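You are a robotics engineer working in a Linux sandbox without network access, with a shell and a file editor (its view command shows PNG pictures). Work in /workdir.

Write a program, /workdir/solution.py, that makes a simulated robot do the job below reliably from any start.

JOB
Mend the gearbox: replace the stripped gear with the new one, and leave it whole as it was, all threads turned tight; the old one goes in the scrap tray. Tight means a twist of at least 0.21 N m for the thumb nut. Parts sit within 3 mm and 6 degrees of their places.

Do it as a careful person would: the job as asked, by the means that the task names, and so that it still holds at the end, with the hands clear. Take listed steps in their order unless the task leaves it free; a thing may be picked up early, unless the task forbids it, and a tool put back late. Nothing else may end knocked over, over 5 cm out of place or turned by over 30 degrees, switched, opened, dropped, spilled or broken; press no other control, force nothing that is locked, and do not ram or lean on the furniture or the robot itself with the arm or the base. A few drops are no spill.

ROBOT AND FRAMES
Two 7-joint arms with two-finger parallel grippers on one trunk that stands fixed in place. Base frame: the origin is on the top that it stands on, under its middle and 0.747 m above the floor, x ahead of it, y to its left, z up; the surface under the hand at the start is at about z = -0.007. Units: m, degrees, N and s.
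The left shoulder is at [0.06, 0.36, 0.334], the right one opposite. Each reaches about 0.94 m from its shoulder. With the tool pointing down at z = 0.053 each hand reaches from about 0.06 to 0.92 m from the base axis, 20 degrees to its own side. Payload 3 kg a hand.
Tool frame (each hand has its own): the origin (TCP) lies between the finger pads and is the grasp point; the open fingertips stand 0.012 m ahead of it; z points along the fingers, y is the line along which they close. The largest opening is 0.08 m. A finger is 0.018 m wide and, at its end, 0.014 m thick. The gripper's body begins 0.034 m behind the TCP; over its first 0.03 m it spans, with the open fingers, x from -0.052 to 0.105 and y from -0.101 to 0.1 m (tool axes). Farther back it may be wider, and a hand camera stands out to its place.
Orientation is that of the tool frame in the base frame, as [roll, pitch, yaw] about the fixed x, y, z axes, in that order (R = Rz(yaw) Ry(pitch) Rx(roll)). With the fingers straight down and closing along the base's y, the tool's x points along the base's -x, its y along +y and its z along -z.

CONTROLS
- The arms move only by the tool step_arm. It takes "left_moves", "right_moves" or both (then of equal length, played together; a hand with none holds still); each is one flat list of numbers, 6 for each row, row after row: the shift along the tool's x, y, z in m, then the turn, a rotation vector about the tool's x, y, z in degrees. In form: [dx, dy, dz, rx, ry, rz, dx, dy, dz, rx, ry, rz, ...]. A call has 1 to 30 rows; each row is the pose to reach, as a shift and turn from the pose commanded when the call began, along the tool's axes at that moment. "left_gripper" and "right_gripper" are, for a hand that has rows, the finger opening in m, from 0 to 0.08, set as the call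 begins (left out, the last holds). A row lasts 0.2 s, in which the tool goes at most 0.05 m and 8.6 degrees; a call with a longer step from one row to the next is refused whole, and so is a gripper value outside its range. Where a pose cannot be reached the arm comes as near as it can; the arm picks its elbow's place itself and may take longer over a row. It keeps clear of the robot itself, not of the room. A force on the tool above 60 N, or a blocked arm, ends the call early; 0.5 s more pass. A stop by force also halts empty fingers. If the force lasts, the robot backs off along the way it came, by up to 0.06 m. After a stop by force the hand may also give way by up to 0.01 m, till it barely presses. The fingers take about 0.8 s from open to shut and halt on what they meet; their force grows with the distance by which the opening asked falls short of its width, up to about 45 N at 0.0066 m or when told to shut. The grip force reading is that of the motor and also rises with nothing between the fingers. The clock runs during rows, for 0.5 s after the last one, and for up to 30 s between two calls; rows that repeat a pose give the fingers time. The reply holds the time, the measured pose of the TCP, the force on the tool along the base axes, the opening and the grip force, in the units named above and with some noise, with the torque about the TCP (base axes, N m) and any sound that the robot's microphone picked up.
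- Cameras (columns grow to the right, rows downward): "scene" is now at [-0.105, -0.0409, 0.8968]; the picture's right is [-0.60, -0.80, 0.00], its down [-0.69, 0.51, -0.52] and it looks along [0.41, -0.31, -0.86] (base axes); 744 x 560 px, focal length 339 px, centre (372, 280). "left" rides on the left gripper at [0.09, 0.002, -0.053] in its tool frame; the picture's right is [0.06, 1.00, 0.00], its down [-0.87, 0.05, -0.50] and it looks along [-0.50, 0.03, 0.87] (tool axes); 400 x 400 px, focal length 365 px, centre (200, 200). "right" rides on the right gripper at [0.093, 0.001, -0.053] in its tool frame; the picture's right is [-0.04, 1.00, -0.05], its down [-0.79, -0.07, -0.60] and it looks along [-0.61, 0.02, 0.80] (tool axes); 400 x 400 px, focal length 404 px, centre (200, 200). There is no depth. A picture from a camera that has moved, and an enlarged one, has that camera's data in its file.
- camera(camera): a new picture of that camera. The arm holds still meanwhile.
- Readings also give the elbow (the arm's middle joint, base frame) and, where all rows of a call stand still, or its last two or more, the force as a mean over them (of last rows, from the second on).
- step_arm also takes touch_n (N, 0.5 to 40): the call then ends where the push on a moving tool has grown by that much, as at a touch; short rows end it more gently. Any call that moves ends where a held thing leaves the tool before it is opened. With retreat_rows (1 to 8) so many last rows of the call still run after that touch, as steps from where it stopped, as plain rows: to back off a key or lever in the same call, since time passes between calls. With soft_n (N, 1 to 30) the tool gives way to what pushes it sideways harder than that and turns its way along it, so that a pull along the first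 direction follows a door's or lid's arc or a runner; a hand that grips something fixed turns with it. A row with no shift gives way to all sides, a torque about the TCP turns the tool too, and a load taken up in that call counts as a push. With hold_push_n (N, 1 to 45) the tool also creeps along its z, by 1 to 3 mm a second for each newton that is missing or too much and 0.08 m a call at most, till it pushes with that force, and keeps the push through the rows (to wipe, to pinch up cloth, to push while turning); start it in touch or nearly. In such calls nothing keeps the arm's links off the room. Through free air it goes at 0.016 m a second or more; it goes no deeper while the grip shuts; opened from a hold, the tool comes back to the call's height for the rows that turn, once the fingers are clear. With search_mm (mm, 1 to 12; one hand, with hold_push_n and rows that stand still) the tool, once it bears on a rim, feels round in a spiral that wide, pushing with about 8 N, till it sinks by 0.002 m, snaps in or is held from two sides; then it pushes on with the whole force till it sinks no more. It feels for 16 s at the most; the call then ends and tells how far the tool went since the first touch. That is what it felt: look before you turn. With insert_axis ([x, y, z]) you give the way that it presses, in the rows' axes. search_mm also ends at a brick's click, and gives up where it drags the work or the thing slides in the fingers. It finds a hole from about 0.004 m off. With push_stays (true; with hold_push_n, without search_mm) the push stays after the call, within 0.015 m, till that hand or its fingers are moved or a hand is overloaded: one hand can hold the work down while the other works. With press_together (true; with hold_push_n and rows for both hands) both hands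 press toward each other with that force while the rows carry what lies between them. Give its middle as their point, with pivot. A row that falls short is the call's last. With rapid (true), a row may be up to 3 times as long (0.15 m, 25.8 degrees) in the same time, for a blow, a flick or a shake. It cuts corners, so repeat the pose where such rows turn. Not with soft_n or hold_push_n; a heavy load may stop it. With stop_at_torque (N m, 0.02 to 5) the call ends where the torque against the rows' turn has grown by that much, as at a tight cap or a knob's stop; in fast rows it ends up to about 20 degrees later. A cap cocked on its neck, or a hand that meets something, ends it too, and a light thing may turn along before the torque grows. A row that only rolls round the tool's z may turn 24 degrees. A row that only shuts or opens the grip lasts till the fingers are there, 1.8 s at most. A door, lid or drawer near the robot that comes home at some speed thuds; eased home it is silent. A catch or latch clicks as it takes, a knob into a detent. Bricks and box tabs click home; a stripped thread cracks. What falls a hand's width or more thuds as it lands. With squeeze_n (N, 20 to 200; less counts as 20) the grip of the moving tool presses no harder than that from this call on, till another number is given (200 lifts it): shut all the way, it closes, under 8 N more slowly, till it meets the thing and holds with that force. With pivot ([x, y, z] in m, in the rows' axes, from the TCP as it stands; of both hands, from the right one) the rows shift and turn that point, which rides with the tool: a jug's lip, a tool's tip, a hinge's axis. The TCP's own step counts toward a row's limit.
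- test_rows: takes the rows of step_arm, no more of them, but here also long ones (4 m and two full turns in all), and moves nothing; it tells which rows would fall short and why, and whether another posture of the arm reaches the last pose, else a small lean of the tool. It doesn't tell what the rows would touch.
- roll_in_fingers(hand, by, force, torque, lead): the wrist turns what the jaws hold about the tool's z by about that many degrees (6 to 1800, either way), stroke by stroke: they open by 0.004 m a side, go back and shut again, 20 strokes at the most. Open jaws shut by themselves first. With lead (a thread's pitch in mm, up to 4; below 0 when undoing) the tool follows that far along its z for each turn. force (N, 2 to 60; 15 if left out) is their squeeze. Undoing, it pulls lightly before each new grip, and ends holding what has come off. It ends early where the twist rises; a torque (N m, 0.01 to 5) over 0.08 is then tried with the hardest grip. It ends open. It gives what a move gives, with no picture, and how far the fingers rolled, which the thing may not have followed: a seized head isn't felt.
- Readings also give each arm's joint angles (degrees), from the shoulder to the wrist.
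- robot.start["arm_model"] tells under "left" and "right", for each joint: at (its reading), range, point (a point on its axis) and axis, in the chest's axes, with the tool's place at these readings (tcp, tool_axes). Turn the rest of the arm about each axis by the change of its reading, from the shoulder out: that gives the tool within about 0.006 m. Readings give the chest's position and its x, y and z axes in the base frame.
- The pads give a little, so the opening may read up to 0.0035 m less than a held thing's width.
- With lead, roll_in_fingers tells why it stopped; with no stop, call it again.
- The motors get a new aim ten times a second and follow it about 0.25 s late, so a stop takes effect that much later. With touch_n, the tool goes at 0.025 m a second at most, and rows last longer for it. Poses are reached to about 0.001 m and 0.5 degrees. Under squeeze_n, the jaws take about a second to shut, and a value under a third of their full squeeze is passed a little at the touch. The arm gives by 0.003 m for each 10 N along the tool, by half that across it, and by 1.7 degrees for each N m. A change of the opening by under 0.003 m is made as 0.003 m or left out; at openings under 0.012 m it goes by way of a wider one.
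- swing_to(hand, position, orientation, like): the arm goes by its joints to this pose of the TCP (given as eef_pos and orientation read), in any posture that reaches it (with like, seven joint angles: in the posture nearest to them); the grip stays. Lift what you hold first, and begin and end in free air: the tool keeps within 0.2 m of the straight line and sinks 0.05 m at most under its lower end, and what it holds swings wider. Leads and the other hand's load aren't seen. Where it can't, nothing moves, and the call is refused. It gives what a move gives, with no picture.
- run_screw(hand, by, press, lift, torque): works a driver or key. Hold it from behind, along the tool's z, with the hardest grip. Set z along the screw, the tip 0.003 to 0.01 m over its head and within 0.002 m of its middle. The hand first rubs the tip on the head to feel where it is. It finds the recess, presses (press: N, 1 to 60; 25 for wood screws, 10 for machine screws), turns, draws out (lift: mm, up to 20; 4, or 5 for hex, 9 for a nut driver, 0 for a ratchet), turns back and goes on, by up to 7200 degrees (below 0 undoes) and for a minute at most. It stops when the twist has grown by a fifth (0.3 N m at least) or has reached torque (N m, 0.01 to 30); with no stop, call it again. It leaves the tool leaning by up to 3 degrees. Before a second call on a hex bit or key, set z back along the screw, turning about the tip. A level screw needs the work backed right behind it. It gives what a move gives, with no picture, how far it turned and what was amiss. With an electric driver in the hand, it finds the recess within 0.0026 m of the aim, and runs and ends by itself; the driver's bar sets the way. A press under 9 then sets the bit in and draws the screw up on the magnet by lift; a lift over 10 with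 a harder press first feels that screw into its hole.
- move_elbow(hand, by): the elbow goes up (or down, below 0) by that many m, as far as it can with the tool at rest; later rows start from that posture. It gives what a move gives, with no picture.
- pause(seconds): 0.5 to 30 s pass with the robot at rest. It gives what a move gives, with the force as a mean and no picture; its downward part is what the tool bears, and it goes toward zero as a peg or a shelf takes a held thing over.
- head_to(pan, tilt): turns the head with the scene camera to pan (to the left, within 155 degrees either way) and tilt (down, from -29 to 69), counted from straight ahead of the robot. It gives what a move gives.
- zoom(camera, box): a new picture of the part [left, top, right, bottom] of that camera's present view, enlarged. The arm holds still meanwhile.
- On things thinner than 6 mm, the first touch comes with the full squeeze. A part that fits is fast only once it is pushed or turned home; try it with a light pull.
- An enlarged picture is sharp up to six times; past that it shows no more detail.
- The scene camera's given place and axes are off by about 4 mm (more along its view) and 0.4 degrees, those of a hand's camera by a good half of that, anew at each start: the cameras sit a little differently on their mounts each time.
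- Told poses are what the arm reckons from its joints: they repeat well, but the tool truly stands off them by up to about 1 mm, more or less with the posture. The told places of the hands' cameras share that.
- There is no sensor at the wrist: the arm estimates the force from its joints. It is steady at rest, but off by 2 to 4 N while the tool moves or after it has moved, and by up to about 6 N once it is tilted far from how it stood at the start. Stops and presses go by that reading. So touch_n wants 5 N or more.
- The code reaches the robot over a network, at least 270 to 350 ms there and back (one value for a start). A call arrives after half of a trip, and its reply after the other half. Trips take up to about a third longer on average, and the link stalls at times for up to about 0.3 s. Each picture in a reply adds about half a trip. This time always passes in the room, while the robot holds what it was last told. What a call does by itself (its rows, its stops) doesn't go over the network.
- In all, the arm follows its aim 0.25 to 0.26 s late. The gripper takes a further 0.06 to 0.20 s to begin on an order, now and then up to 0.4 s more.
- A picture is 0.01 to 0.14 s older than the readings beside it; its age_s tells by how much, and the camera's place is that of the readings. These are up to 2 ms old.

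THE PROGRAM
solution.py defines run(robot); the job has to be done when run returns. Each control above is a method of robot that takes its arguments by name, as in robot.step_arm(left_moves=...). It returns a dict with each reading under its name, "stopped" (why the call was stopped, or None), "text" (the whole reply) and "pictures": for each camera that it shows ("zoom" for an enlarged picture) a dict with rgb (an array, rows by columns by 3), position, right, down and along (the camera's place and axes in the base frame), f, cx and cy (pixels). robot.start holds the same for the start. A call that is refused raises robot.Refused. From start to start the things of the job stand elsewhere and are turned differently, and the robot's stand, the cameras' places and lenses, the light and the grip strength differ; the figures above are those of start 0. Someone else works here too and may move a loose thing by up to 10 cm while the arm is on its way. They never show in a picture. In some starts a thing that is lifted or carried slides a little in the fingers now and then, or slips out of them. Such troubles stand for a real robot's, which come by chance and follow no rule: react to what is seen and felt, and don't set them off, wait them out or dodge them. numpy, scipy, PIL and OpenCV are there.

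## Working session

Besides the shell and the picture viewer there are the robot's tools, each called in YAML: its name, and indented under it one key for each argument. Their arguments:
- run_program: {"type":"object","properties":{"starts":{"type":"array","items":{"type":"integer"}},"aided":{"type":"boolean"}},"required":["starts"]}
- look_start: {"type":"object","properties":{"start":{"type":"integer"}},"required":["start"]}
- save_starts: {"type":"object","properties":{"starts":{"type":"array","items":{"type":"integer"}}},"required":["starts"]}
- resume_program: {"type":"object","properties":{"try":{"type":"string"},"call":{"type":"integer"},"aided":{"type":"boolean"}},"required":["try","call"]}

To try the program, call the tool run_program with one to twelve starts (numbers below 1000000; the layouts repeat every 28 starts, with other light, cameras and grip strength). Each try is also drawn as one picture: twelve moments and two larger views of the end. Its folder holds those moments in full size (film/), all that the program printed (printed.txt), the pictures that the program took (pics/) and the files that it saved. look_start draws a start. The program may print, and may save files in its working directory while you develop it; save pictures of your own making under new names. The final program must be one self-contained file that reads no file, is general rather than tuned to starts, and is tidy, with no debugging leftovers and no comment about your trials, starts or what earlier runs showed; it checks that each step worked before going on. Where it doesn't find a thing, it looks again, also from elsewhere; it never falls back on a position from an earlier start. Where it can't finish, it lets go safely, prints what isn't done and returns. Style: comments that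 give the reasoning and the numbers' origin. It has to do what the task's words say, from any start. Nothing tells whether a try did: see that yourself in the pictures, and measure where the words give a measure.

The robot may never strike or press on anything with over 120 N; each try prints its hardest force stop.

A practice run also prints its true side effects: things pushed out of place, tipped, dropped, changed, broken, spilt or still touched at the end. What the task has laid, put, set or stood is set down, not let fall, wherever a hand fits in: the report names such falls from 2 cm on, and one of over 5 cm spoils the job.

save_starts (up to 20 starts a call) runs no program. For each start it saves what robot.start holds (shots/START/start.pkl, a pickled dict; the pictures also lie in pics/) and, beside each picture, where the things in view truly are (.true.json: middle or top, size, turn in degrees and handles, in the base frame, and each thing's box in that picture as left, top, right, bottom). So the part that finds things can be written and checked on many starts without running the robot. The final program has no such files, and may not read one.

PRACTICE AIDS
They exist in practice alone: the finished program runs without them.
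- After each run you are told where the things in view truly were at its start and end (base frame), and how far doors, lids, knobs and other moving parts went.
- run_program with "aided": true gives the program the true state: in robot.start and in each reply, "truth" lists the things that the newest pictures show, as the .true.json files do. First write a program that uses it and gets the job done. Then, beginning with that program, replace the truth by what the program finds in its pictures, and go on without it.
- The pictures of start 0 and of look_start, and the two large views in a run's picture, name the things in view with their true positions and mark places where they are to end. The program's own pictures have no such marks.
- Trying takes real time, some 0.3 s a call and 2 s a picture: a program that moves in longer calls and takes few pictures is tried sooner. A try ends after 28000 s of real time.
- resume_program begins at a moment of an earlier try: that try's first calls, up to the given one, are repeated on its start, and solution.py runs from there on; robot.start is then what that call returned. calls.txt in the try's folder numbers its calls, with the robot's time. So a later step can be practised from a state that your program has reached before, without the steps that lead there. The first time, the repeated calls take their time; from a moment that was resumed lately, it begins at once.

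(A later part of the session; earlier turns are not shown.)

```bash
cd /workdir && sed -n 1,385p src/job.py
```

```text
# ---------------------------------------------------------------- the job

class Mender(Handler):

    TIGHT = 0.21  # N m, as the job asks
    LEAD = 0.00075  # of the studs' thread in half a turn, give or take a fifth
    PRESSES = (9, 16, 23, 30)  # N, down on a nut; with more, the pads slide off it
    THREAD_END = NUT_SEAT + 0.009  # where a loose nut's underside rests on the stud's point

    def __init__(self, robot):
        super().__init__(robot)
        self.home = None  # where the gearbox was found
        self.berth = None  # where the hand last had room to work on it
        self.strokes = 0  # the most half turns that a nut took to come off
        self.press = self.PRESSES[0]  # what it last took to hold the gearbox still

    # ---- getting to know the place

    def scene_view(self, **box):
        reply = self.robot.zoom(camera="scene", **box) if box else self.robot.camera(camera="scene")
        view = View(reply["pictures"]["zoom" if box else "scene"])
        for arm in self.arms:
            cover_arm(view, arm)
        return view

    def views_of(self, point, found):
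        """A view from high up, slanting if the point is far out; then nearer ones of what may be
        the missing gear. From afar a soft lens blurs its teeth, and it looks like a lamp's glare."""
        view = self.look_at(point, 0.48, tilts=(30, 0) if self.arm.radius(point) < 0.45 else (0, 30))
        yield view
        spots = self.table.pale_spots(view, 0.8) if view else ()
        for _ in range(3):
            if len(spots) and "new gear" not in found:
                yield self.look_at(at(spots[0], point[2]), 0.27, tilts=(30, 15))
                spots = spots[length(spots - spots[0]) > 0.05]

    def survey_views(self, found):
        """Views of the table: the head's first, then the hands' of what the shoulders hide,
        and of the rest of their reach for as long as a thing is missing."""
        wide = self.scene_view()
        self.table.find_top(wide)
        self.table.find_leaflets(wide)
        self.table.cover_leaflets(wide)
        self.table.note(wide)
        size = np.array(wide.open.shape[::-1])
        half = size * 3 // 16  # enlarged so far, a gear's teeth show
        for y in (-0.53, 0, 0.53):
            middle = np.clip(wide.pixels(np.array([0.33, y, 0])).astype(int), half, size - half)
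            yield self.scene_view(box=np.r_[middle - half, middle + half].tolist())
        for radius, azimuths in ((0.33, (-60, -15, 30)), (0.24, (-85, -40, 10, 70)), (0.56, (-45, -10, 25, 60))):
            for self.arm in self.arms:
                for azimuth in azimuths:
                    point = self.arm.place(azimuth * self.arm.inward, radius, self.table.z)
                    beside = radius == 0.33 and self.box.pose and length(point - self.box.pose.p) < 0.4
                    if self.table.top[self.table.index(point)] and (beside or len(found) < 3):
                        yield from filter(None, self.views_of(point, found))
                if self.arm.p[2] < 0.55:
                    self.arm.tuck()

    def survey(self):
        for arm in sorted(self.arms, key=lambda arm: -arm.p[1] * arm.inward):
            arm.tuck()
        self.robot.head_to(pan=0, tilt=62)
        self.table, found = Table(), {}
        things = {thing.name: thing for thing in (self.box, self.new_gear, self.tray)}
        for view in self.survey_views(found):
            self.table.cover_leaflets(view)
            self.table.note(view)
            for name, (score, pose) in spot_things(self.table, view).items():
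                if score > found.get(name, 0.33 if name == "new gear" else 0.42):
                    found[name], things[name].pose = score, pose
        for name, thing in things.items():
            if name not in found:
                raise Trouble(f"the {name} is nowhere to be seen")
            self.table.bare |= self.table.patch(thing.hull(), 0.025)

    def choose_arm(self):
        """One arm does all; the other stands aside."""
        costs = []
        for self.arm in self.arms:
            goal, cost = self.box.pose, 0.0
            if not self.workable(goal, self.heights(self.box)):
                able = all(self.side_stances(None))
                goal = able and self.work_place()
                if not goal:
                    goal, cost = able and self.work_place(self.new_gear), 0.2
                cost += length(goal.xy - self.box.pose.xy) if goal else 2.0
            for stance in self.side_stances(None):
                cost += 0.002 * abs(stance[2]) + max(self.arm.radius(stance[0]) - 0.6, 0) * 3 if stance else 3.0
            costs.append(cost)
        self.arm, idle = [self.arms[i] for i in np.argsort(costs)]
        idle.tuck(-20 if idle.radius(self.box.pose.p) < 0.55 else 15)

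    @contextmanager
    def box_at(self, pose):
        """For planning: things as they would be with the gearbox there, or gone."""
        poses = {thing: thing.pose for thing in self.loose_things()}
        self.move_box(pose)
        yield
        for thing, pose in poses.items():
            thing.pose = pose

    def side_stances(self, box, *ignored):
        """How the hand would get at the loose parts and the tray."""
        with self.box_at(box):
            parts = [part for part in self.loose_things() if part in self.parts and part not in ignored]
            return [self.grasp(part) for part in parts] + [self.tray_stance(self.TILTS)]

    def riders(self):
        """The parts that have fallen on the gearbox."""
        return [thing for thing in self.loose_things() if thing.bottom(thing.pose) > self.table.z + 0.02]

    def move_box(self, pose):
        old = self.box.pose
        for thing in self.riders() if pose else ():
            p = pose.p + pose.R @ old.R.T @ (thing.pose.p - old.p)
            thing.pose = thing.pose.moved(p, yaw=thing.pose.yaw + pose.yaw - old.yaw)
        self.box.pose = pose

    def drawing(self, *shown):
        """The gearbox as it now is. Parts whose turn is unsure only hide edges."""
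        shape = Shape().add(HOUSING)
        for part in self.parts:
            if part.fitted:
                shape.add(part.shape, *part.seat, drawn=part in shown)
        return shape

    def redraw_box(self):
        self.box.shape = self.drawing(self.bridge)

    def find_box(self):
        """The gearbox may have swung about a nut that was turned. If both its ends are
        elsewhere, someone else has moved it, and that isn't mine to undo."""
        before = self.box.pose
        self.find(self.box)
        if min(self.shifts(before, self.box.pose)) > 0.02:
            self.home = self.home.moved(self.home.xy + self.box.pose.xy - before.xy)

    def box_views(self):
        for end, distance, roll, tilt in (
                (-1, 0.13, -120, 0), (1, 0.13, -90, 0), (0, 0.33, -60, 35), (0, 0.17, -60, 35),
                (-1, 0.14, 0, 40), (1, 0.14, 0, 40), (0, 0.28, 0, 40), (1, 0.3, 60, 35),
                (-1, 0.13, 90, 0), (1, 0.13, 90, 0), (0, 0.33, 150, 0)):
            point = self.box.pose.on(end * STUD_X, NUT_SEAT).p
            headings = [self.arm.heading_for(point, roll * self.arm.sense + by) for by in (0, 25, -25)]
            yield self.look_at(point, distance, headings, sorted(range(0, 61, 10), key=lambda t: abs(t - tilt)))

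    def measure_box(self):
        """Looks at the gearbox from all sides, near and far. An error in the camera's mount
        goes with the hand while the gearbox stays, which tells the two apart."""
        box, arm = self.box, self.arm
        self.find(box)
        gaze = arm.R @ arm.gaze
        views = [view for view in self.box_views() if view]
        if not views:
            raise Trouble("the hand can't get a look at the gearbox")
        doubt, shape, fits = doubts(0.005, 3, z=0.004, size=0.04), self.drawing(self.bridge, *self.nuts), []
        # Along its view the camera may be off by more than the edges lie apart, and with it the
        # first find, which the gearbox's unknown size has shifted too. So the fit has many starts.
        for shift, by_size in product(np.linspace(-0.012, 0.012, 5), (-0.007, 0, 0.007)):
            pose, mount = box.pose.moved(box.pose.p + (shift + by_size) * gaze), np.r_[shift * arm.gaze, 0, 0, 0]
            for reach in (0.008, 0.003):
                pose = fit(shape, pose, views, doubt, reach, mount)
            fits.append((likeness(shape, pose, views), pose, list(mount)))
        _, pose, arm.mount[:] = max(fits)
        self.redraw_box()
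        pose = fit(box.shape, pose, views, doubt, 0.002, arm.mount)
        score, pose = best_fit(box.shape, turned(pose, (0, 180)), views, doubt, 0.002)  # the arrow tells the ends apart
        if score < 1.2 * self.SURE:
            arm.mount[:] = 0
            raise Trouble("the views of the gearbox don't agree")
        box.pose, self.table.z, self.leeway = pose, pose.z, {}
        for thing in (self.tray, self.new_gear):
            thing.pose = thing.pose._replace(z=pose.z)
        self.new_gear.pose = self.new_gear.pose._replace(size=pose.size)
        for nut in self.nuts:
            nut.pose = nut.pose or self.seat(nut)
        for view in views:
            self.table.cover_leaflets(view)
            self.table.note(view)

    # ---- walking the gearbox to where the hand can turn its nuts, and back

    def along_box(self, part, box, heights):
        """The stance that takes the bridge or the gear at its seat, or None."""
        p = self.grip_point(part, box.on(*part.seat), 0)
        askew = (0,) if part is self.bridge else (0, 20, -20, 40, -40)  # the fingers pass the step gear
        for heading in sorted((box.yaw + end + angle for end in (0, 180) for angle in askew),
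                              key=lambda heading: abs(self.arm.roll_for(p, heading) - self.arm.mid_roll)):
            if self.allows(heights, OPEN_HAND, p, heading, 0):
                return p, heading, 0
        return None

    def workable(self, box, heights, margin=0.0):
        for nut in self.nuts:
            p = self.grip_point(nut, box.on(*nut.seat), 0)
            rolls = self.arm.mid_roll + np.linspace(-115, 115, 11)
            if not (0.321 + margin < self.arm.radius(p) < 0.7 - margin and all(
                    self.allows(heights, OPEN_HAND, p, self.arm.heading_for(p, roll), 0) for roll in rolls)):
                return False
        return all(self.along_box(part, box, heights) for part in (self.bridge, self.old_gear))

    def in_reach(self):
        """Whether the hand can work on the gearbox. The margins allow for a nudge of 1 cm."""
        if self.workable(self.box.pose, self.heights(self.box)):
            self.berth = self.box.pose
        return self.berth is not None and self.off_by(self.box.pose, self.berth) < 0.01

    def nut_stance(self, nut, box, heading, tilt, heights):
        """The stance that takes a nut on its stud, or the bare stud; None if there is no room."""
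        p = self.grip_point(nut, box.on(*nut.seat), tilt) + nut.fitted * nut.slack * UP
        x, y, z = ((OPEN_HAND @ tool_axes(heading, tilt).T + p - box.p) @ box.R / box.size).T
        on_bridge = np.any((abs(x) < 0.095) & (abs(y) < 0.018) & (z < NUT_SEAT))
        return (p, heading, tilt) if not on_bridge and self.allows(heights, OPEN_HAND, p, heading, tilt) else None

    def lead(self, box, nut, goal, heights, room, share=1.0):
        """Plans to lead one end of the gearbox, by its nut, straight to where that end is
        at the goal, or a share of that way. The other end trails, and the hand turns along, so
        that the nut isn't twisted. Gives the gearbox's last pose and the hand's stances, or None."""
        half = np.sign(nut.seat[0]) * 0.095
        front, back, target = box.on(half, 0).xy, box.on(-half, 0).xy, goal.on(half, 0).xy
        if length(target - front) < 0.002:  # no lead ends nearer than that
            return None
        poses = []
        for front in np.linspace(front, front + share * (target - front), int(length(target - front) / 0.008) + 2):
            way = (front - back) / length(front - back) * abs(half) * box.size
            back = front - 2 * way
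            poses.append(box.moved(front - way, yaw=bearing(way / half)))
        gaps = [room[self.table.index(pose.to_base(FOOTPRINT))].min() for pose in poses + [goal]]
        if min(gaps) < min(0.015, gaps[0] - 0.005, gaps[-1] - 0.005):
            return None
        for tilt, heading in product(self.TILTS, self.headings(front)):
            def stance(pose):
                return self.nut_stance(nut, pose, heading + pose.yaw - poses[-1].yaw, tilt, heights)
            if all(map(stance, poses[-1:] + poses)):
                return poses[-1], [stance(pose) for pose in poses]
        return None

    def ends_in_turn(self, box, goal):
        """The nuts in the order to try them: pulling is steadier than pushing."""
        def merit(nut):
            way = goal.on(*nut.seat).xy - box.on(*nut.seat).xy
            return length(way) + 0.5 * np.sign(nut.seat[0]) * way @ unit(box.yaw)
        return sorted(self.nuts, key=merit, reverse=True)

    def next_lead(self, box, goal, heights, room):
        """The first of at most two leads that bring the gearbox to the goal, or None."""
        nuts = self.ends_in_turn(box, goal)
        for nut, other in (nuts, nuts[::-1]):
            plan = self.lead(box, nut, goal, heights, room)
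            if plan and (self.off_by(plan[0], goal) < 0.008 or self.lead(plan[0], other, goal, heights, room)):
                return nut, plan[1]
        return None

    def any_lead(self, box, goal, heights, room):
        """A lead that at least brings the gearbox nearer, or None."""
        for share, nut in product((1, 0.85, 0.6, 0.3), self.ends_in_turn(box, goal)):
            plan = self.lead(box, nut, goal, heights, room, share)
            if plan and sum(self.shifts(plan[0], goal)) < sum(self.shifts(box, goal)) - 0.005:
                return nut, plan[1]
        return None

    def shifts(self, box, goal):
        return [length(box.on(*nut.seat).xy - goal.on(*nut.seat).xy) for nut in self.nuts]

    def off_by(self, box, goal):
        return max(self.shifts(box, goal))

    def floor_plan(self, *ignored):
        """The heights without the gearbox, and each cell's distance from the nearest thing."""
        heights = self.heights(self.box, *self.riders(), *ignored)
        free = self.table.top & (heights <= self.table.z)
        return heights, (ndimage.distance_transform_edt(free) - ndimage.distance_transform_edt(~free)) * self.table.CELL

    def places(self, suits, spacing, turns, *ignored):
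        """Poses of the gearbox that suit, and can be reached and left again; the nearest first."""
        box = self.box.pose
        heights, room = self.floor_plan(*ignored)
        goals = [(length(spot - box.xy) + 0.001 * abs(angle), box.moved(spot, yaw=box.yaw + angle))
                 for spot in grid(box.xy, 0.36, spacing)
                 if 0.32 < self.arm.radius(spot) < 0.68 and room[self.table.index(spot)] > 0.055
                 for angle in np.linspace(-80, 80, turns)]
        goals = (goal for _, goal in sorted(goals) if room[self.table.index(goal.to_base(FOOTPRINT))].min() > 0.02)
        return (goal for goal in islice(filter(suits, goals), 150)
                if self.next_lead(box, goal, heights, room) and self.next_lead(goal, self.home or box, heights, room))

    def work_place(self, *ignored):
        """The nearest pose in which the gearbox can be worked on and blocks nothing, or None."""
        wider = ndimage.maximum_filter(self.floor_plan(*ignored)[0], 5)  # a walk ends up to 1 cm off
        blocked = self.side_stances(None, *ignored).count(None)  # by other things than the gearbox
        goals = self.places(lambda goal: self.workable(goal, wider, 0.012), 0.015, 17, *ignored)
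        return next((goal for goal in goals if self.side_stances(goal, *ignored).count(None) == blocked), None)

    def walk(self, goal, there):
        """The gearbox weighs nearly what a hand may carry, so it is walked like a cupboard:
        one end at a time, just clear of the table."""
        arm = self.arm
        for _ in range(9):
            way = self.box.pose, goal, *self.floor_plan()
            plan = not there() and (self.next_lead(*way) or self.any_lead(*way))
            if not plan:
                return
            nut, stances = plan
            p, heading, tilt = stances[0]
            self.go(p + 0.035 * UP, heading, tilt, grip=0.05)
            self.reach_down(p)
            if nut.fitted:
                self.close_on(nut)
            else:
                arm.jaws(0)
            was_tight, nut.tightness = nut.tightness > 0, 0.0  # the gearbox's drag may turn it back
            lift = 0.006 * UP  # of which the arm's give takes 4 mm
            arm.line(p + lift, step=0.002)
            arm.play([(q + lift, tool_axes(heading, tilt)) for q, heading, tilt in stances])
            arm.line(at(arm.aim_p, p[2]), step=0.002)
            arm.jaws(0.05)
            yaw = self.box.pose.yaw + wrap(arm.stance()[1] - heading)
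            self.move_box(self.box.pose.moved(arm.p[:2], yaw=yaw).on(-nut.seat[0], 0))
            self.rise(0.04)
            self.find(self.box)
            if was_tight and not self.tightening_stance(nut, self.home):
                self.tighten(nut)

    def make_room(self):
        self.berth = None
        self.choose_arm()
        self.measure_box()
        self.home = self.home or self.box.pose
        self.bring_in_reach()

    def bring_in_reach(self):
        if self.in_reach():
            return
        if self.held:
            raise Trouble("the gearbox is no longer where the hand can work on it")
        self.look_round(self.box)
        goal = self.work_place()
        if not goal:
            goal = not self.new_gear.fitted and self.work_place(self.new_gear)
            if not goal:
                raise Trouble("there is no place where the hand can turn the nuts")
            self.pick(self.new_gear)
            self.park(self.table.patch(np.r_[self.box.hull(), self.box.hull(goal)], 0.03))
        self.walk(goal, self.in_reach)
        self.measure_box()
        if not self.in_reach():
            raise Trouble("the hand has no room to turn the nuts")

    def set_free(self, part):
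        """Takes other parts, and then the gearbox, away from a part that lies against them."""
        def free(box):
            with self.box_at(box):
                return self.grasp(part, bold=True)

        if part.fell or part not in self.loose_things():
            return
        self.table.move_leaflets_off(part.hull())
        around = self.table.patch(part.hull(), 0.07)
        for other in (*self.nuts, self.new_gear, self.bridge):
            near = other in self.loose_things() and np.any(around & self.table.patch(other.hull()))
            if other is not part and near and not free(self.box.pose) and self.grasp(other, bold=True):
                self.pick(other)
                self.park(around)
        if not free(self.box.pose) and free(None):
            berth = self.box.pose
            goals = self.places(lambda goal: self.off_by(goal, berth) > 0.03 and free(goal), 0.04, 5)
            self.walk(next(goals, self.home), lambda: free(self.box.pose))
            self.pick(part)
            self.park(self.table.patch(self.box.hull(berth), 0.03))

    def put_back(self):
        def way_is_open():
            box = self.box.pose
            return self.off_by(box, self.home) < 0.02 or self.next_lead(box, self.home, *self.floor_plan())

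        self.find_box()
        self.home = self.home._replace(z=self.box.pose.z, size=self.box.pose.size)
        if not way_is_open():
            self.walk(next(self.places(bool, 0.03, 9), self.home), way_is_open)
        self.walk(self.home, lambda: self.off_by(self.box.pose, self.home) < 0.003)

    # ---- nuts
```

```bash
cd /workdir && sed -n 385,665p src/job.py; sed -n 828,925p src/job.py
```

```text
    def over_nut(self, nut, roll):
        """Brings the open jaws round a nut on its stud."""
        self.find_box()
        self.bring_in_reach()
        nut.pose = self.seat(nut).on(0, nut.slack)
        p = self.grip_point(nut, nut.pose, 0)
        self.go(p + 0.03 * UP, self.arm.heading_for(p, roll), 0, grip=self.grip_opening(nut))
        self.reach_down(p)

    def roll_to(self, roll):
        """The turn, in whole eighths, that brings the hand nearest to this roll."""
        p, heading, _ = self.arm.stance()
        return 45 * round((roll - self.arm.roll_for(p, heading)) / 45)

    def wind_back(self, nut, roll, z):
        """Opens the jaws and turns them round the nut, ready for the next stroke."""
        arm = self.arm
        arm.spin(self.roll_to(arm.mid_roll + roll), grip=self.grip_width(nut) + 0.01, z=z)
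        p, (_, lean, wring, *_) = arm.aim_p, abs(arm.reading("joint angles"))
        if lean > 3:
            arm.ease()
        elif wring > 20:  # while the upper arm stands upright, its posture can't be changed
            self.rise(0.06)
            arm.ease()
            self.reach_down(p)

    def find_flats(self, nut):
        """To the pads the nut's rim has eight flats, 2 mm narrower than its corners and good
        for twice the twist. Three widths, 15 degrees apart, tell where they are."""
        arm, wide = self.arm, self.grip_width(nut) + 0.01
        widths = []
        for angle in (-15, 15, 15):
            arm.spin(angle, grip=wide)
            self.close_on(nut)
            widths.append(arm.opening)
        corner = bearing(widths @ unit(np.array([-120, 0, 120]))) / 8
        arm.spin(wrap(corner + 22.5, 45) - 15, grip=wide)

    def comes_up(self):
        """A light pull: the arm gives by 3 mm at 10 N, so a nut on its thread stays behind, or
        else comes with half the gearbox's weight."""
        arm = self.arm
        start = arm.p[2]
        arm.line(at(arm.aim_p, start + 0.003), step=0.002)
        return arm.p[2] > start + 0.0018 and arm.reading("ft_force")[2] > -4.5

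    def twist(self, nut, angle, press=PRESSES[0], step=5, limit=2.0):
        """Grips a nut, turns it clockwise and lets go. Tells the twist that it took, or None if
        the fingers slid down it. The gearbox stands loose, and on a smooth table it turns
        sooner than a tight nut, so it is pressed down meanwhile."""
        arm = self.arm
        p, heading, tilt = arm.stance()
        tilt = round(tilt)
        # The arm gives by 0.4 mm a newton, and swerves outward by a third of that.
        low = p - 0.0004 * press * at(unit(arm.azimuth(p)) / 3, 1)
        poses = [(q, tool_axes(heading, tilt)) for q in np.linspace(p, low, 2 + press // 20)[1:]]
        angles = np.linspace(0, angle, int(abs(angle) / step) + 2)[1:]
        poses += [(low, tool_axes(heading - by, tilt)) for by in angles]
        stopped = arm.play([(p, arm.aim_R)] + poses, grip=0, stop_at_torque=limit)
        if stopped and "torque" not in stopped:
            raise Trouble(f"the hand was {stopped}")
        strained = arm.reading("ft_torque")[2]
        held = abs(arm.opening - self.grip_width(nut)) < 0.005 and arm.p[2] > p[2] - 0.0025
        arm.line(at(p, arm.p[2]))
        arm.jaws(self.grip_width(nut) + 0.01)
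        twist = limit if stopped else strained - arm.reading("ft_torque")[2]  # the reading's zero drifts
        if stopped or length(arm.p - p) > 0.0015:
            p += arm.R[:, 1] * (arm.R[:, 1] @ (arm.p - p))  # this way the jaws have centred the hand
            arm.line(arm.aim_p + 0.002 * UP)
            arm.resync(1.0)
            arm.line(p, tool_axes(arm.stance()[1], tilt))
        return twist if held else None

    def swing(self, nut):
        """How far the gearbox is seen to have turned along with the nut between the jaws."""
        box, x = self.box.pose, nut.seat[0]
        view = self.picture()
        for angles in (range(-56, 29, 4), range(32, 304, 4)):
            guesses = [pose.on(-x, 0) for pose in turned(box.on(x, 0), angles)]
            score, seen = best_fit(self.box.shape, guesses, [view], doubts(0.002, 3), 0.003)
            if score > 0.9 * self.SURE:
                swing = wrap(seen.yaw - box.yaw)
                return swing if abs(swing) > 5 else 0.0  # so close a view may be 2 degrees off
        return 0.0

    def follow_swing(self, nut):
        x = nut.seat[0]
        self.move_box(turned(self.box.pose.on(x, 0), [self.swing(nut)])[0].on(-x, 0))

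    def break_free(self, nut):
        """Loosens a nut by a flick, which the gearbox's mass resists too. A second flick,
        without pressing, proves that it runs."""
        def sticks(press):
            self.twist(nut, -22.5, press, step=24)
            if swing := self.swing(nut):
                self.twist(nut, swing, 0, step=3)
                self.follow_swing(nut)
            return swing

        if all(sticks(press) or sticks(0) for press in self.PRESSES + self.PRESSES[2:]):
            raise Trouble("the thumb nut does not break free")

    def unscrew(self, nut):
        """Ends with the nut loose in the jaws. One that has fallen back on its stud is only
        lifted: turned, it would catch the thread and drag the gearbox round."""
        def is_off():
            z = arm.p[2]
            if nut.slack < 0.4 * end or not self.comes_up():
                return False
            nut.pose = nut.pose.moved(at(arm.p, self.seat(nut).z + end + arm.p[2] - z))
            self.follow_swing(nut)
            return True

        arm = self.arm
        self.over_nut(nut, arm.mid_roll - 90)
        seated = self.grip_point(nut, self.seat(nut), 0)[2]
        end = (self.THREAD_END - NUT_SEAT) * nut.pose.size
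        if nut.slack < 0.4 * end:
            self.find_flats(nut)
            self.break_free(nut)
        else:
            self.close_on(nut)
            if is_off():
                return
        for stroke in range(1, 25):
            nut.slack = min(nut.slack + 1.2 * self.LEAD, end)  # it may have sat short of tight
            arm.spin(self.roll_to(arm.mid_roll + 90), grip=0, z=seated + nut.slack)
            if abs(arm.opening - self.grip_width(nut)) > 0.005:
                raise Trouble("the jaws lost the thumb nut")
            if is_off():
                self.strokes = max(self.strokes, stroke)
                return
            self.wind_back(nut, -90, seated + nut.slack)
        raise Trouble("the thumb nut does not come off")

    def start_nut(self, nut):
        """Sets a nut on its stud and turns it till the thread has it; only then may the jaws open."""
        arm = self.arm
        self.bring_in_reach()
        self.pick_upright(nut)
        p = self.seat(nut).p
        self.offer(nut, STUD_TOP, arm.heading_for(p, arm.mid_roll + 110))
        for attempt in range(4):
            arm.line(at(arm.aim_p, arm.p[2] - self.height_over(self.THREAD_END) - 0.005), step=0.002, touch_n=6)
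            if attempt or self.height_over(self.THREAD_END) > 0.0015:
                self.feel_for_hole()
            arm.spin(-220, step=12, z=arm.p[2] - 0.002)
            self.check_grip()
            if not self.comes_up():
                nut.fitted, nut.slack, self.held = True, self.THREAD_END - NUT_SEAT - 2 * self.LEAD, None
                arm.jaws(self.grip_opening(nut))
                self.rise(0.03)
                return self.redraw_box()
            arm.spin(220)
        raise Trouble("the thumb nut does not catch its thread")

    def draw_tight(self, nut, bears=True):
        """Turns a nut on by degrees till the twist proves it tight, pressing harder while that
        stays low; tells that twist, or 0. One that isn't known to bear is left as soon as it
        seems to run free."""
        twists, excess, press, most = [], 0.0, self.press, self.PRESSES[-1]
        for _ in range(12):
            twist = self.twist(nut, 2.5, press)
            if twist is None:
                press = most = max(press - 7, 0)
                continue
            twists.append(twist)
            # A reading scatters by 0.1 N m, so what they show above the mark has to add up to four times that.
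            excess = max(excess + twist - self.TIGHT, 0.0)
            if excess >= 0.4:
                self.press = press
                return twist
            if not bears and np.mean(twists) < 0.13:  # a running nut takes 0.04 N m
                return 0.0
            if twist < self.TIGHT + 0.12:
                press = min(press + 7, most)
        twist = sum(twists[-6:]) / 6
        return twist if twist > self.TIGHT + 0.04 else 0.0

    def make_fast(self, nut, bears=True):
        """Draws a nut tight and leaves it. A gearbox that has turned along is turned back by the nut,
        unpressed; a little too far, as the nut then has to be proved again."""
        nut.tightness = self.draw_tight(nut, bears)
        if not nut.tightness:
            return False
        nut.slack = 0.0
        if (swing := self.swing(nut)) < -7:
            self.twist(nut, swing - 5, 0, step=3)
            nut.tightness = self.draw_tight(nut)
        heading = self.arm.stance()[1]
        self.rise(0.04)
        self.find_box()
        nut.flats = heading - self.box.pose.yaw
        return True

    def run_down(self, nut, free_strokes=0):
        """Turns a nut down its thread till it is tight on the bridge: briskly as far as it is
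        sure to run free, then in parts so small that the gearbox can't swing far."""
        arm = self.arm
        self.over_nut(nut, arm.mid_roll + 90)
        seated = self.grip_point(nut, self.seat(nut), 0)[2]
        for _ in range(free_strokes):
            nut.slack = max(nut.slack - self.LEAD, 0)
            stopped = arm.spin(-180, grip=0, z=seated + nut.slack, stop_at_torque=0.45)
            self.wind_back(nut, 90, seated + nut.slack)
            if stopped:
                break
        self.find_flats(nut)
        slides = 0
        for _ in range(140):
            if self.roll_to(arm.mid_roll - 80) >= 0:
                nut.slack = max(nut.slack - self.LEAD, 0)
                self.wind_back(nut, 90, seated + nut.slack)
            twist = self.twist(nut, 22.5, limit=0.25)
            swung = bool(self.swing(nut))
            if (swung or twist is None or twist > 0.17) and self.make_fast(nut, swung):
                return
            slides += twist is None
            if swung or slides > 3:
                break
        raise Trouble("the thumb nut does not come down tight")

    def put_nut_on(self, nut):
        if nut.fitted:
            self.run_down(nut)
        else:
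            self.start_nut(nut)
            self.run_down(nut, self.strokes - 4)  # the start took over one, and the last one off was partly idle
        height = self.height_on_seat(nut)
        if height is None or height > 0.0025:
            raise Trouble("the thumb nut is not down on the bridge")
        if height < -0.0025:  # its rim is 5 mm lower then
            self.lay_aside(nut)
            nut.fell = True
            raise Trouble("the thumb nut was upside down")

    def tightening_stance(self, nut, box):
        """The stance for the last few degrees of a nut's turn, or None. They can also be made
        with a tilted hand, and if need be off the nut's flats."""
        heights = self.heights(self.box)
        headings = sorted(box.yaw + nut.flats + np.arange(0, 360, 45),
                          key=lambda heading: abs(self.arm.roll_for(box.on(*nut.seat).p, heading)))
        sweeps = [(0, 10, -10, -20)] + [(askew, askew - 6) for askew in (0, 8, -8, 15, -15, 22)]
        for sweep, tilt, heading in product(sweeps, self.TILTS, headings):
            stances = [self.nut_stance(nut, box, heading + angle, tilt, heights) for angle in sweep]
            if all(stances):
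                return stances[0]
        return None

    def tighten(self, nut):
        """Draws a nut tight again; for want of room, the gearbox has to come out once more."""
        def stance():
            return self.tightening_stance(nut, self.box.pose)

        if not stance():
            self.walk(self.work_place() or self.home, stance)
        if not stance():
            raise Trouble("the hand has no room to tighten the thumb nut")
        p, heading, tilt = stance()
        self.go(p + 0.035 * UP, heading, tilt, grip=self.grip_opening(nut))
        self.reach_down(p)
        if not self.make_fast(nut):
            self.rise(0.04)
            self.run_down(nut)

    def finish(self):
        """Leading the gearbox may loosen a nut, and tightening a nut may turn the gearbox."""
        self.put_back()
        for nut in self.nuts:
            if not nut.tightness:
                self.tighten(nut)
        if not all(nut.tightness for nut in self.nuts):
            raise Trouble("a thumb nut does not get tight")
        if self.off_by(self.box.pose, self.home) > 0.03:
            raise Trouble("the gearbox is not back in its place")

    # ---- parts off and on

    def seat_stance(self, part):
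        """After a nudge, the heading that suited the gearbox's berth will still do."""
                               doubts(0.002, 5, z=0.003), 0.003)
        return pose.z - seat.z if score > self.SURE and length(pose.xy - seat.xy) < 0.003 else None

    def take_stock(self, part):
        """A part may have fallen back on its stud or shaft, or off it."""
        if part is not self.held and (part.fitted or part.fell):
            height = self.height_on_seat(part)
            if part.fitted:
                part.pose = self.seat(part)._replace(z=self.table.z)
            part.fitted, part.fell, part.slack = height is not None, height is None, max(height or 0.0, 0.0)
            self.redraw_box()

    # ---- the whole

    def get_clear(self):
        """After any trouble: the hand lets go, or lays down what it carries, and rises."""
        arm = self.arm
        if self.held and not self.held.fitted:
            if self.table.patch(self.box.hull())[self.table.index(arm.p)]:
                arm.line(arm.aim_p + max(0.01 - self.height_over(STUD_TOP), 0) * UP, step=0.004, touch_n=15)
            for _ in range(3):
                with suppress(Trouble):
                    self.check_grip()
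                    if self.held:
                        self.park()
            if self.held:  # as a last resort, on whatever is below
                arm.line(at(arm.aim_p, self.table.z), step=0.0014, touch_n=6)
                self.let_go()
        elif arm.p[2] < 0.3:
            self.held = None
            arm.jaws(max(arm.opening + 0.01, 0.03))
            self.rise(0.04)

    def attempt(self, name, step, *part):
        """Does a step; after a failure, makes sure of how things are and tries again."""
        troubles = (Trouble, self.robot.Refused)
        for failures in range(6):
            try:
                if failures and self.home:
                    if failures == 3:
                        self.measure_box()
                    self.find_box()
                    if part:
                        self.take_stock(*part)
                    with suppress(Trouble):
                        self.look_round(self.box, *part)
                    if part:
                        self.set_free(*part)
                    if failures > 1:
                        self.berth = None
                step(*part)
                return True
            except troubles as trouble:
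                print(f"Trouble in {name}: {trouble}")
                with suppress(*troubles):
                    self.get_clear()
        return False

    def mend(self):
        first, second = self.nuts
        steps = [("finding the things", self.survey),
                 ("making room to work", self.make_room),
                 ("taking the first nut off", self.lay_aside, first),
                 ("taking the second nut off", self.lay_aside, second),
                 ("taking the bridge off", self.lay_aside, self.bridge),
                 ("putting the stripped gear in the tray", self.scrap, self.old_gear),
                 ("fitting the new gear", self.put_on, self.new_gear),
                 ("fitting the bridge", self.put_on, self.bridge),
                 ("putting the first nut on", self.put_nut_on, first),
                 ("putting the second nut on", self.put_nut_on, second),
                 ("leaving the gearbox in its place, with its nuts tight", self.finish)]
        while steps and self.attempt(*steps[0]):
            del steps[0]
        if steps and self.home:
            self.attempt("putting the gearbox back", self.put_back)
        self.arm.tuck()
        if steps:
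            print("Not done: " + "; ".join(step[0] for step in steps))
        else:
            print(f"The gearbox is mended; its nuts took {first.tightness:.2f} and {second.tightness:.2f} N m.")


def run(robot):
    Mender(robot).mend()
```

View /workdir/runs/048_start175/film.png

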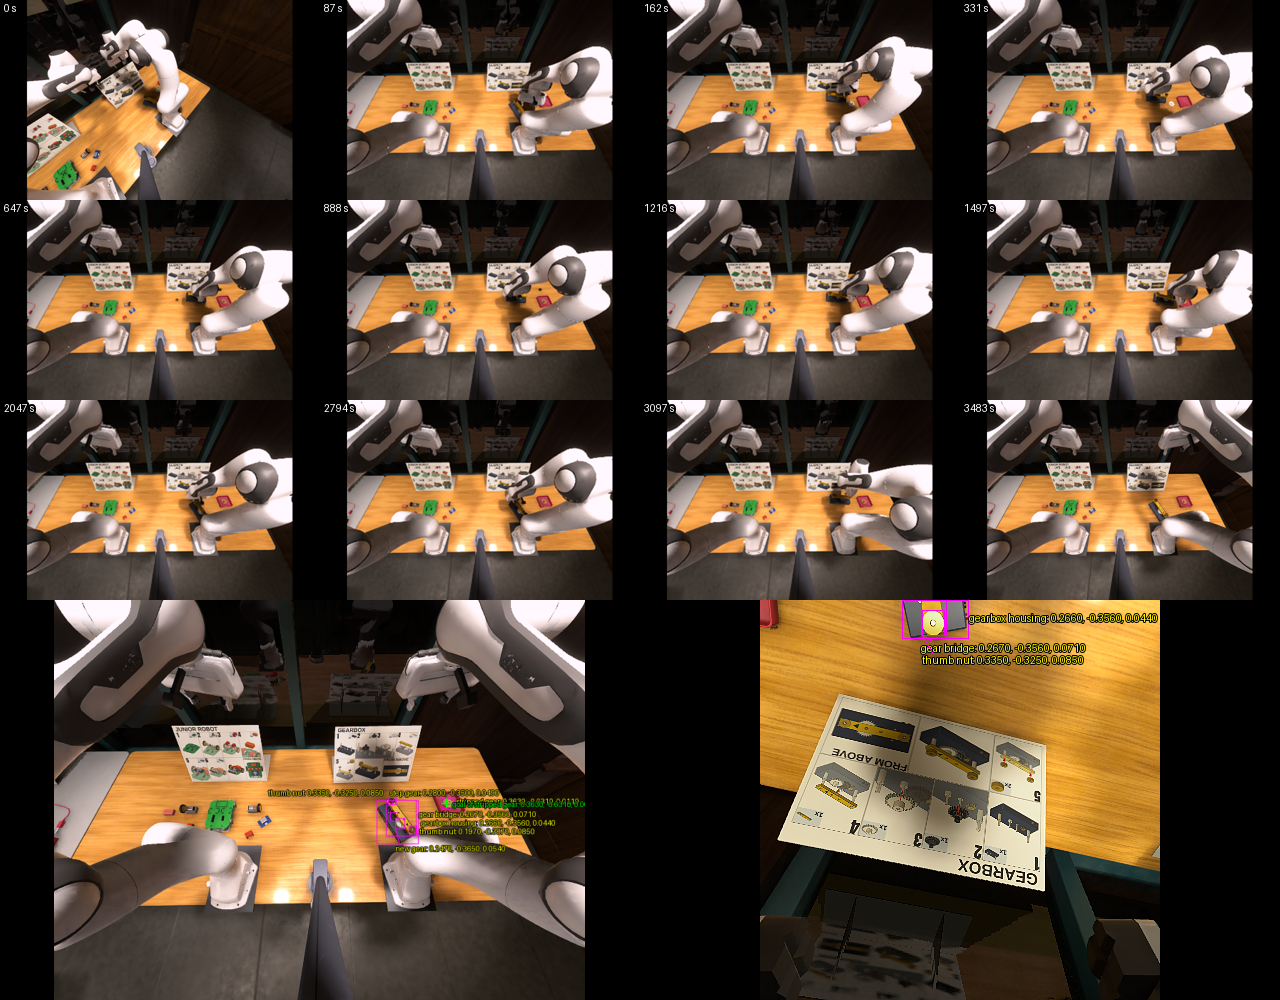

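```bash
cd /workdir && cat build.sh s.sh; ls; wc -l runs/048_start175/calls.txt; sed -n '1,3p;700,703p' runs/048_start175/calls.txt | cut -c1-250; ls runs | grep -E "start(7|35|63|91|119|147|175)$"
```

```text
#!/bin/bash
cd /workdir; P="hdr.py src/motion.py src/sight.py src/parts.py src/table.py src/hand.py src/job.py"
if [ "$1" = final ]; then cat $P > solution.py; else cat $P src/dev.py src/hooks.py "$@" tail.py > solution.py; fi
python3 -m pyflakes solution.py 2>/dev/null | grep -v "redefin\|imported but"; python3 -c "import runpy,os;os.makedirs('/tmp/fk',exist_ok=True);os.chdir('/tmp/fk');runpy.run_path('/workdir/solution.py')"
#!/bin/bash
python3 sm.py "$@" | cut -c1-${W:-125} | sed -E 's/ t[0-9]+ / /; s/ yaw[-0-9.]+//; s/thumb //; s/confirm True/c/; s/ (putting|taking|fitting|leaving) [^:]*:/:/'
b135.py
b141.py
b147.py
b158.py
b158b.py
b158c.py
b169.py
build.sh
cal.py
cu.py
dims.py
drop.py
e.py
e10.py
e11.py
e12.py
e13.py
e7.py
e8.py
e9.py
ed.py
fake.py
finds.pkl
gearsurvey.py
hdr.py
holds.py
kin.py
lay.py
lint.py
log.txt
mb.py
mont.py
off.py
old
parktest.py
picmont.py
pics
plan.py
pr.py
prof.py
runs
s.sh
shots
shots.pkl
slidetest.py
slips.py
sm.py
solution.py
src
start0
state.py
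t.py
t10.py
t11.py
t12.py
t13.py
t2.py
t20.py
t21.py
t22.py
t23.py
t24.py
t25.py
t26.py
t27.py
t28.py
t29.py
t3.py
t30.py
t31.py
t4.py
t5.npy
t5.py
t6.py
t7.py
t8.py
t9.py
tail.py
tr.sh
v
where.py
wt.py
1901 runs/048_start175/calls.txt
1 1.3 s step_arm
2 3.8 s swing_to
3 5.4 s step_arm
700 1325.6 s step_arm
701 1326.6 s step_arm
702 1327.8 s step_arm
703 1329.4 s step_arm
014_start35
018_start7
028_start91
030_start91
031_start63
032_start63
035_start35
035_start63
036_start63
038_start119
045_start147
048_start175
```

```bash
cd /workdir && cat src/dev.py src/hooks.py tail.py; cat state.py off.py; ls src; ls runs/038_start119; for r in 018_start7 030_start91 035_start35 036_start63 038_start119; do echo $r; tail -1 runs/$r/calls.txt; done
```

```text
import builtins, pickle, time as _time
_f = open('log.txt', 'w')
_shots = open('shots.pkl', 'wb')
_state = {'n': 0, 'truth': [], 't': 0}
def _fmt(x):
    if isinstance(x, (float, np.floating)): return '%g' % round(x, 4 if abs(x) < 2 else 1)
    if isinstance(x, (np.ndarray, list, tuple)) and np.ndim(np.array(x, dtype=object)) > 0: return '[' + ','.join(_fmt(v) for v in x) + ']'
    return str(x)
def log(*a): builtins.print(_state['n'], 't%.0f' % _state['t'], *[_fmt(x) for x in a], file=_f, flush=True)
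def T(name, near=None):
    c = [t for t in _state['truth'] if name in t['name'] and 'centre' in t]
    if not c: return None
    return c[0] if near is None else min(c, key=lambda t: np.linalg.norm(np.array(t['centre'][:len(near)]) - near))
def TS(name, near=None):
    t = T(name, near)
    return 'T(none)' if t is None else ('T(%s %s y%s t%s)' % (name, t['centre'], t.get('yaw'), t.get('tilt'))).replace(', ', ',')
class Spy:
    def __init__(s, r):
        s._r = r; s.start = r.start; s.Refused = r.Refused; s._last = dict(r.start); _state['truth'] = r.start.get('truth', [])
        s._c = open('trace.txt', 'w')
    def __getattr__(s, name):
        def call(**k):
            try:
                r = getattr(s._r, name)(**k)
            except s.Refused as e:
                log('REFUSED', name, str(e)[:200]); raise
            _state['n'] += 1; _state['t'] = r.get('t', _state['t'])
            if 'truth' in r:
                names = {t['name'] for t in r['truth']}
                _state['truth'] = r['truth'] + [t for t in _state['truth'] if t['name'] not in names]
            s._last.update(r)
            h = 'left' if 'left_moves' in k or k.get('hand') == 'left' else 'right'
            brief = {a: ((np.round(b, 3).tolist() if isinstance(b, (float, list)) else b) if 'moves' not in a else (len(b) // 6, [round(x, 4) for x in b[-6:]])) for a, b in k.items()}
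            extra = [l for l in r['text'].split('\n') if not l.startswith(('t:', 'left_', 'right_', 'left joints', 'right joints', 'chest', 'head', 'taken', 'stops so far'))]
            builtins.print(_state['n'], _state['t'], name, str(brief).replace(' ', ''), *[str(r.get(h + x, '')).replace(' ', '') for x in ('_eef_pos', '_orientation', '_ft_force', '_ft_torque', '_opening', '_grasp_force', '_joint angles')], extra, file=s._c, flush=True)
            for c, p in r.get('pictures', {}).items():
                cam = k.get('camera', c)
                pickle.dump(dict(n=_state['n'], tag=_state.get('tag'), cam=cam, pic=p, truth=_state['truth'], p=s._last.get(cam + '_eef_pos'), o=s._last.get(cam + '_orientation'), opening=s._last.get(cam + '_opening'), readings={a: b for a, b in s._last.items() if a.startswith(('left_', 'right_'))}), _shots); _shots.flush()
            return r
        return call

def _err(thing, pose=None):
    pose = pose or thing.pose
    name = {'gearbox': 'housing', 'tray': 'scrap'}.get(thing.name, thing.name)
    t = T(name, pose.xy)
    if not t or 'foot_top_z' not in t: return '%s %s lean%.0f' % (thing.name, _fmt(list(pose[:4])), pose.lean)
    e = 1000 * (np.r_[pose.on(0, thing.height / 2).xy - t['centre'][:2], pose.on(0, thing.height / 2).z - t['centre'][2] if pose.lean > 3 else pose.z - t['foot_top_z'][0]])
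    return '%s err[%.1f %.1f %.1f] yaw%.1f lean%.0f/%s' % (thing.name, *e, wrap(pose.yaw - t.get('yaw', 0), thing.period), pose.lean, t.get('tilt'))
def _hook(cls, name, after):
    f = getattr(cls, name)
    def g(self, *a, **k):
        old = _state.get('tag'); _state['tag'] = name + ' ' + str(getattr(a[0], 'name', '') if a else ''); _state['me'] = self
        try: r = f(self, *a, **k)
        finally: _state['tag'] = old
        o = after(self, r, *a)
        if o is not None: log(name, *o)
        return r
    setattr(cls, name, g)
_bf = best_fit
def best_fit(*a):
    r = _bf(*a); _state['score'] = round(float(r[0]), 2); return r
_F = lambda s: [round(float(v), 1) for v in s.arm.reading('ft_force')]
_hook(Handler, 'find', lambda s, r, t, *a: None)
_hook(Handler, 'refine', lambda s, r, t, v: (r, _state['score'], _err(t)))
_hook(Handler, 'seek', lambda s, r, t, *a: r and (r[0][0], _err(t, r[0][1]), [(round(float(a), 2), round(b.lean)) for a, b in r[1:4]]) or None)
_sl = strict_likeness
def strict_likeness(*a):
    r = _sl(*a); _state['strict'] = round(float(r), 2); return r
_hook(Handler, 'confirm', lambda s, r, t, *a: (r, _state['strict'] if t in s.parts else _state['score'], _err(t), 'z%.0f' % (1000 * (t.bottom(t.pose) - s.table.z))))
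def _th(s, r, p): _state['h'] = s.hold.p; return (' see_hold', _state['score'], _err(p, s.held_pose(s.hold)))
_hook(Handler, 'take_hold', _th)
_hook(Handler, 'follow_slide', lambda s, r, v: (' see_hold', np.round(1000 * (s.hold.p - _state['h']), 1), _err(s.held, s.held_pose(s.hold))))
_hook(Handler, 'set_down', lambda s, r, p, h, t, *a: (r, p, t, *a))
_hook(Mender, 'choose_arm', lambda s, r: (s.arm.side, len(s.table.leaflets), _err(s.box), _err(s.new_gear), _err(s.tray)))
_hook(Mender, 'measure_box', lambda s, r: (_err(s.box), s.box.pose.size, T('housing') and T('housing').get('size'), s.arm.mount, [n.slack for n in s.nuts]))
_hook(Mender, 'work_place', lambda s, r, *a: (s.arm.side, len(a), r and np.array(r[:4]) - s.box.pose[:4]))
_hook(Mender, 'walk', lambda s, r, g, t: (s.off_by(s.box.pose, g),))
_hook(Mender, 'comes_up', lambda s, r: (r, round(1000 * (s.arm.p[2] - s.arm.aim_p[2]) + 3, 1), _F(s)))
_hook(Mender, 'twist', lambda s, r, n, *a: (r, a[0], a[1:], TS('thumb nut', s.arm.p), T('housing') and T('housing').get('yaw')))
_hook(Mender, 'swing', lambda s, r, n: (bool(r), r, _state['score'], T('housing') and T('housing').get('yaw'), s.box.pose.yaw))
_hook(Mender, 'offer', lambda s, r, p, *a: (_err(p, s.held_pose(s.hold)), 'aim', np.round(1000 * (s.held_pose(s.hold).xy - s.seat(p).xy), 1), _err(s.box)))
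_hook(Mender, 'feel_for_hole', lambda s, r: (s.held and s.height_over(s.held.seat[1]),))
_hook(Mender, 'wiggle', lambda s, r, *a: (s.held and s.height_over(s.held.seat[1]),))
_hook(Mender, 'height_on_seat', lambda s, r, p: ('sits', r, _state['score'], p.name, TS(p.name, s.seat(p).xy)))
_hook(Mender, 'draw_tight', lambda s, r, n, *a: (r, s.press))
_hook(Mender, 'finish', lambda s, r: [TS('thumb nut', s.seat(n).xy) for n in s.nuts] + [TS('housing')])
def print(*a):
    log('PRINT', *a)
    if not str(a[0]).startswith('Trouble'): builtins.print(str(a[0])[:70])
_run0=run
def run(robot):
    import traceback
    try: _run0(Spy(robot))
    except Exception:
        log(traceback.format_exc()); builtins.print('CRASH')
from off import *
from off import _R,_START
def state(r,n,side='right'):
    S=[s for s in shots(r) if s['n']<=n]; rb=_R(); rb.start=_START; M=Mender(rb); T=M.table
    M.arm=[a for a in M.arms if a.side==side][0]
    V=[mkview(s) for s in S if s['n']<22 or 'measure_box' in str(s['tag'])]; T.find_top(V[0]); T.find_leaflets(V[0])
    for v in V: T.cover_leaflets(v); T.note(v)
    for th,nm in((M.box,'housing'),(M.new_gear,'new gear'),(M.tray,'scrap')):
        th.pose=tpose(S[6],nm,1.0 if nm=='scrap' else None); T.bare|=T.patch(th.hull(),0.025); th.pose=tpose(S[-1],nm,1.0 if nm=='scrap' else None)
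    T.z=M.box.pose.z; M.arm.readings.update(S[-1]['readings']); M.arm.resync(1.0)
    return M,S
def hmap(M,*ign):
    h=M.heights(*ign)-M.table.z; im=cv2.applyColorMap(np.uint8(np.clip(np.sqrt(np.maximum(h,0)/0.3),0,1)*255),cv2.COLORMAP_JET); im[~M.table.top]//=2
    return cv2.resize(im[::-1,::-1][30:200,110:380],None,fx=2.4,fy=2.4,interpolation=0)
# offline helpers
import pickle,glob,sys,time
for f in ['hdr.py','src/motion.py','src/sight.py','src/parts.py','src/table.py','src/hand.py','src/job.py']:
    try: exec(compile(open('/workdir/'+f).read(),f,'exec'))
    except FileNotFoundError: pass
from mont import mont
np.set_printoptions(precision=4,suppress=True,linewidth=200)
def shots(run):
    out=[]
    with open(f'/workdir/runs/{run}/shots.pkl','rb') as f:
        try:
            while 1: out.append(pickle.load(f))
        except EOFError: return out
def tr(s,name,near=None):
    c=[t for t in s['truth'] if name in t['name'] and 'centre' in t and 'size' in t]
    if not c: return None
    return c[0] if near is None else min(c,key=lambda t:length(np.array(t['centre'][:2])-near[:2]))
def tpose(s,name,k=None,near=None):
    t=tr(s,name,near)
    if not t and name=='scrap': t=[dict(centre=t['top'],foot_top_z=[t['top'][2]-0.004],yaw=t['yaw']) for t in s['truth'] if 'scrap' in t['name']][0]
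    return t and Pose(*t['centre'][:2],t['foot_top_z'][0],t['yaw'],k or tr(s,'housing')['size'][0]/0.19)
def mkview(s,mount=np.zeros(6)):
    if s['cam']=='scene': return View(s['pic'])
    R=turn('xyz',s['o']); v=View(s['pic'],R,mount); w=s['opening']/2
    for g in(-1,1): v.cover(np.array([[x*a,g*(w+y),z] for x in(-1,1) for a,y,z in((0.011,-0.002,0.014),(0.011,0.017,0.014),(0.013,-0.002,-0.04),(0.013,0.034,-0.02),(0.013,0.034,-0.04))])@R.T+s['p'])
    return v
def draw(view,items,size=400,crop=None,gain=True):
    im=view.rgb; o=np.zeros(2); h=max(im.shape[:2])
    if crop is not None:
        px=outline(*items[0],view)[1]; px=px[sample(view.open,px)>.5] if (sample(view.open,px)>.5).any() else px; h=np.ptp(px,axis=0).max()*crop; o=(px.max(0)+px.min(0))/2-h/2
    z=size/h; im=cv2.warpAffine(im,np.array([[z,0,-o[0]*z],[0,z,-o[1]*z]]),(size,size if crop else int(im.shape[0]*z)),flags=cv2.INTER_CUBIC)
    im=np.uint8(np.clip(255*(np.clip(im,0,255)/np.percentile(im,99))**0.7 if gain else im,0,255))[...,::-1].copy()
    for sh,po in items:
        px=outline(sh,po,view)[1]
        for q in (px[sample(view.open,px)>.5]-o)*z: cv2.circle(im,tuple(int(v) for v in np.round(q)),1 if size>450 else 0,(255,255,0),-1)
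    return im
RUNS=[r.split('/')[-1] for r in sorted(glob.glob('/workdir/runs/01[345]_*'))]
class _R: pass
def arms(s):
    r=_R(); r.start=_START; return {h:Arm(r,h,s['readings']) for h in('left','right')}
_START=pickle.load(open('/workdir/shots/24/start.pkl','rb'))
def mkview(s,mount=np.zeros(6)):
    A=arms(s)
    if s['cam']=='scene':
        v=View(s['pic'])
        for a in A.values(): cover_arm(v,a)
    else: v=View(s['pic'],A[s['cam']].R,mount); cover_fingers(v,A[s['cam']])
    return v
dev.py
hand.py
hooks.py
job.py
motion.py
parts.py
sight.py
table.py
calls.txt
film
film.png
log.txt
pics
printed.txt
shots.pkl
solution.py
trace.txt
018_start7
457 986.0 s swing_to
030_start91
505 1070.9 s swing_to
035_start35
1201 2435.9 s swing_to
036_start63
1050 2137.8 s swing_to
038_start119
687 1282.6 s swing_to
```

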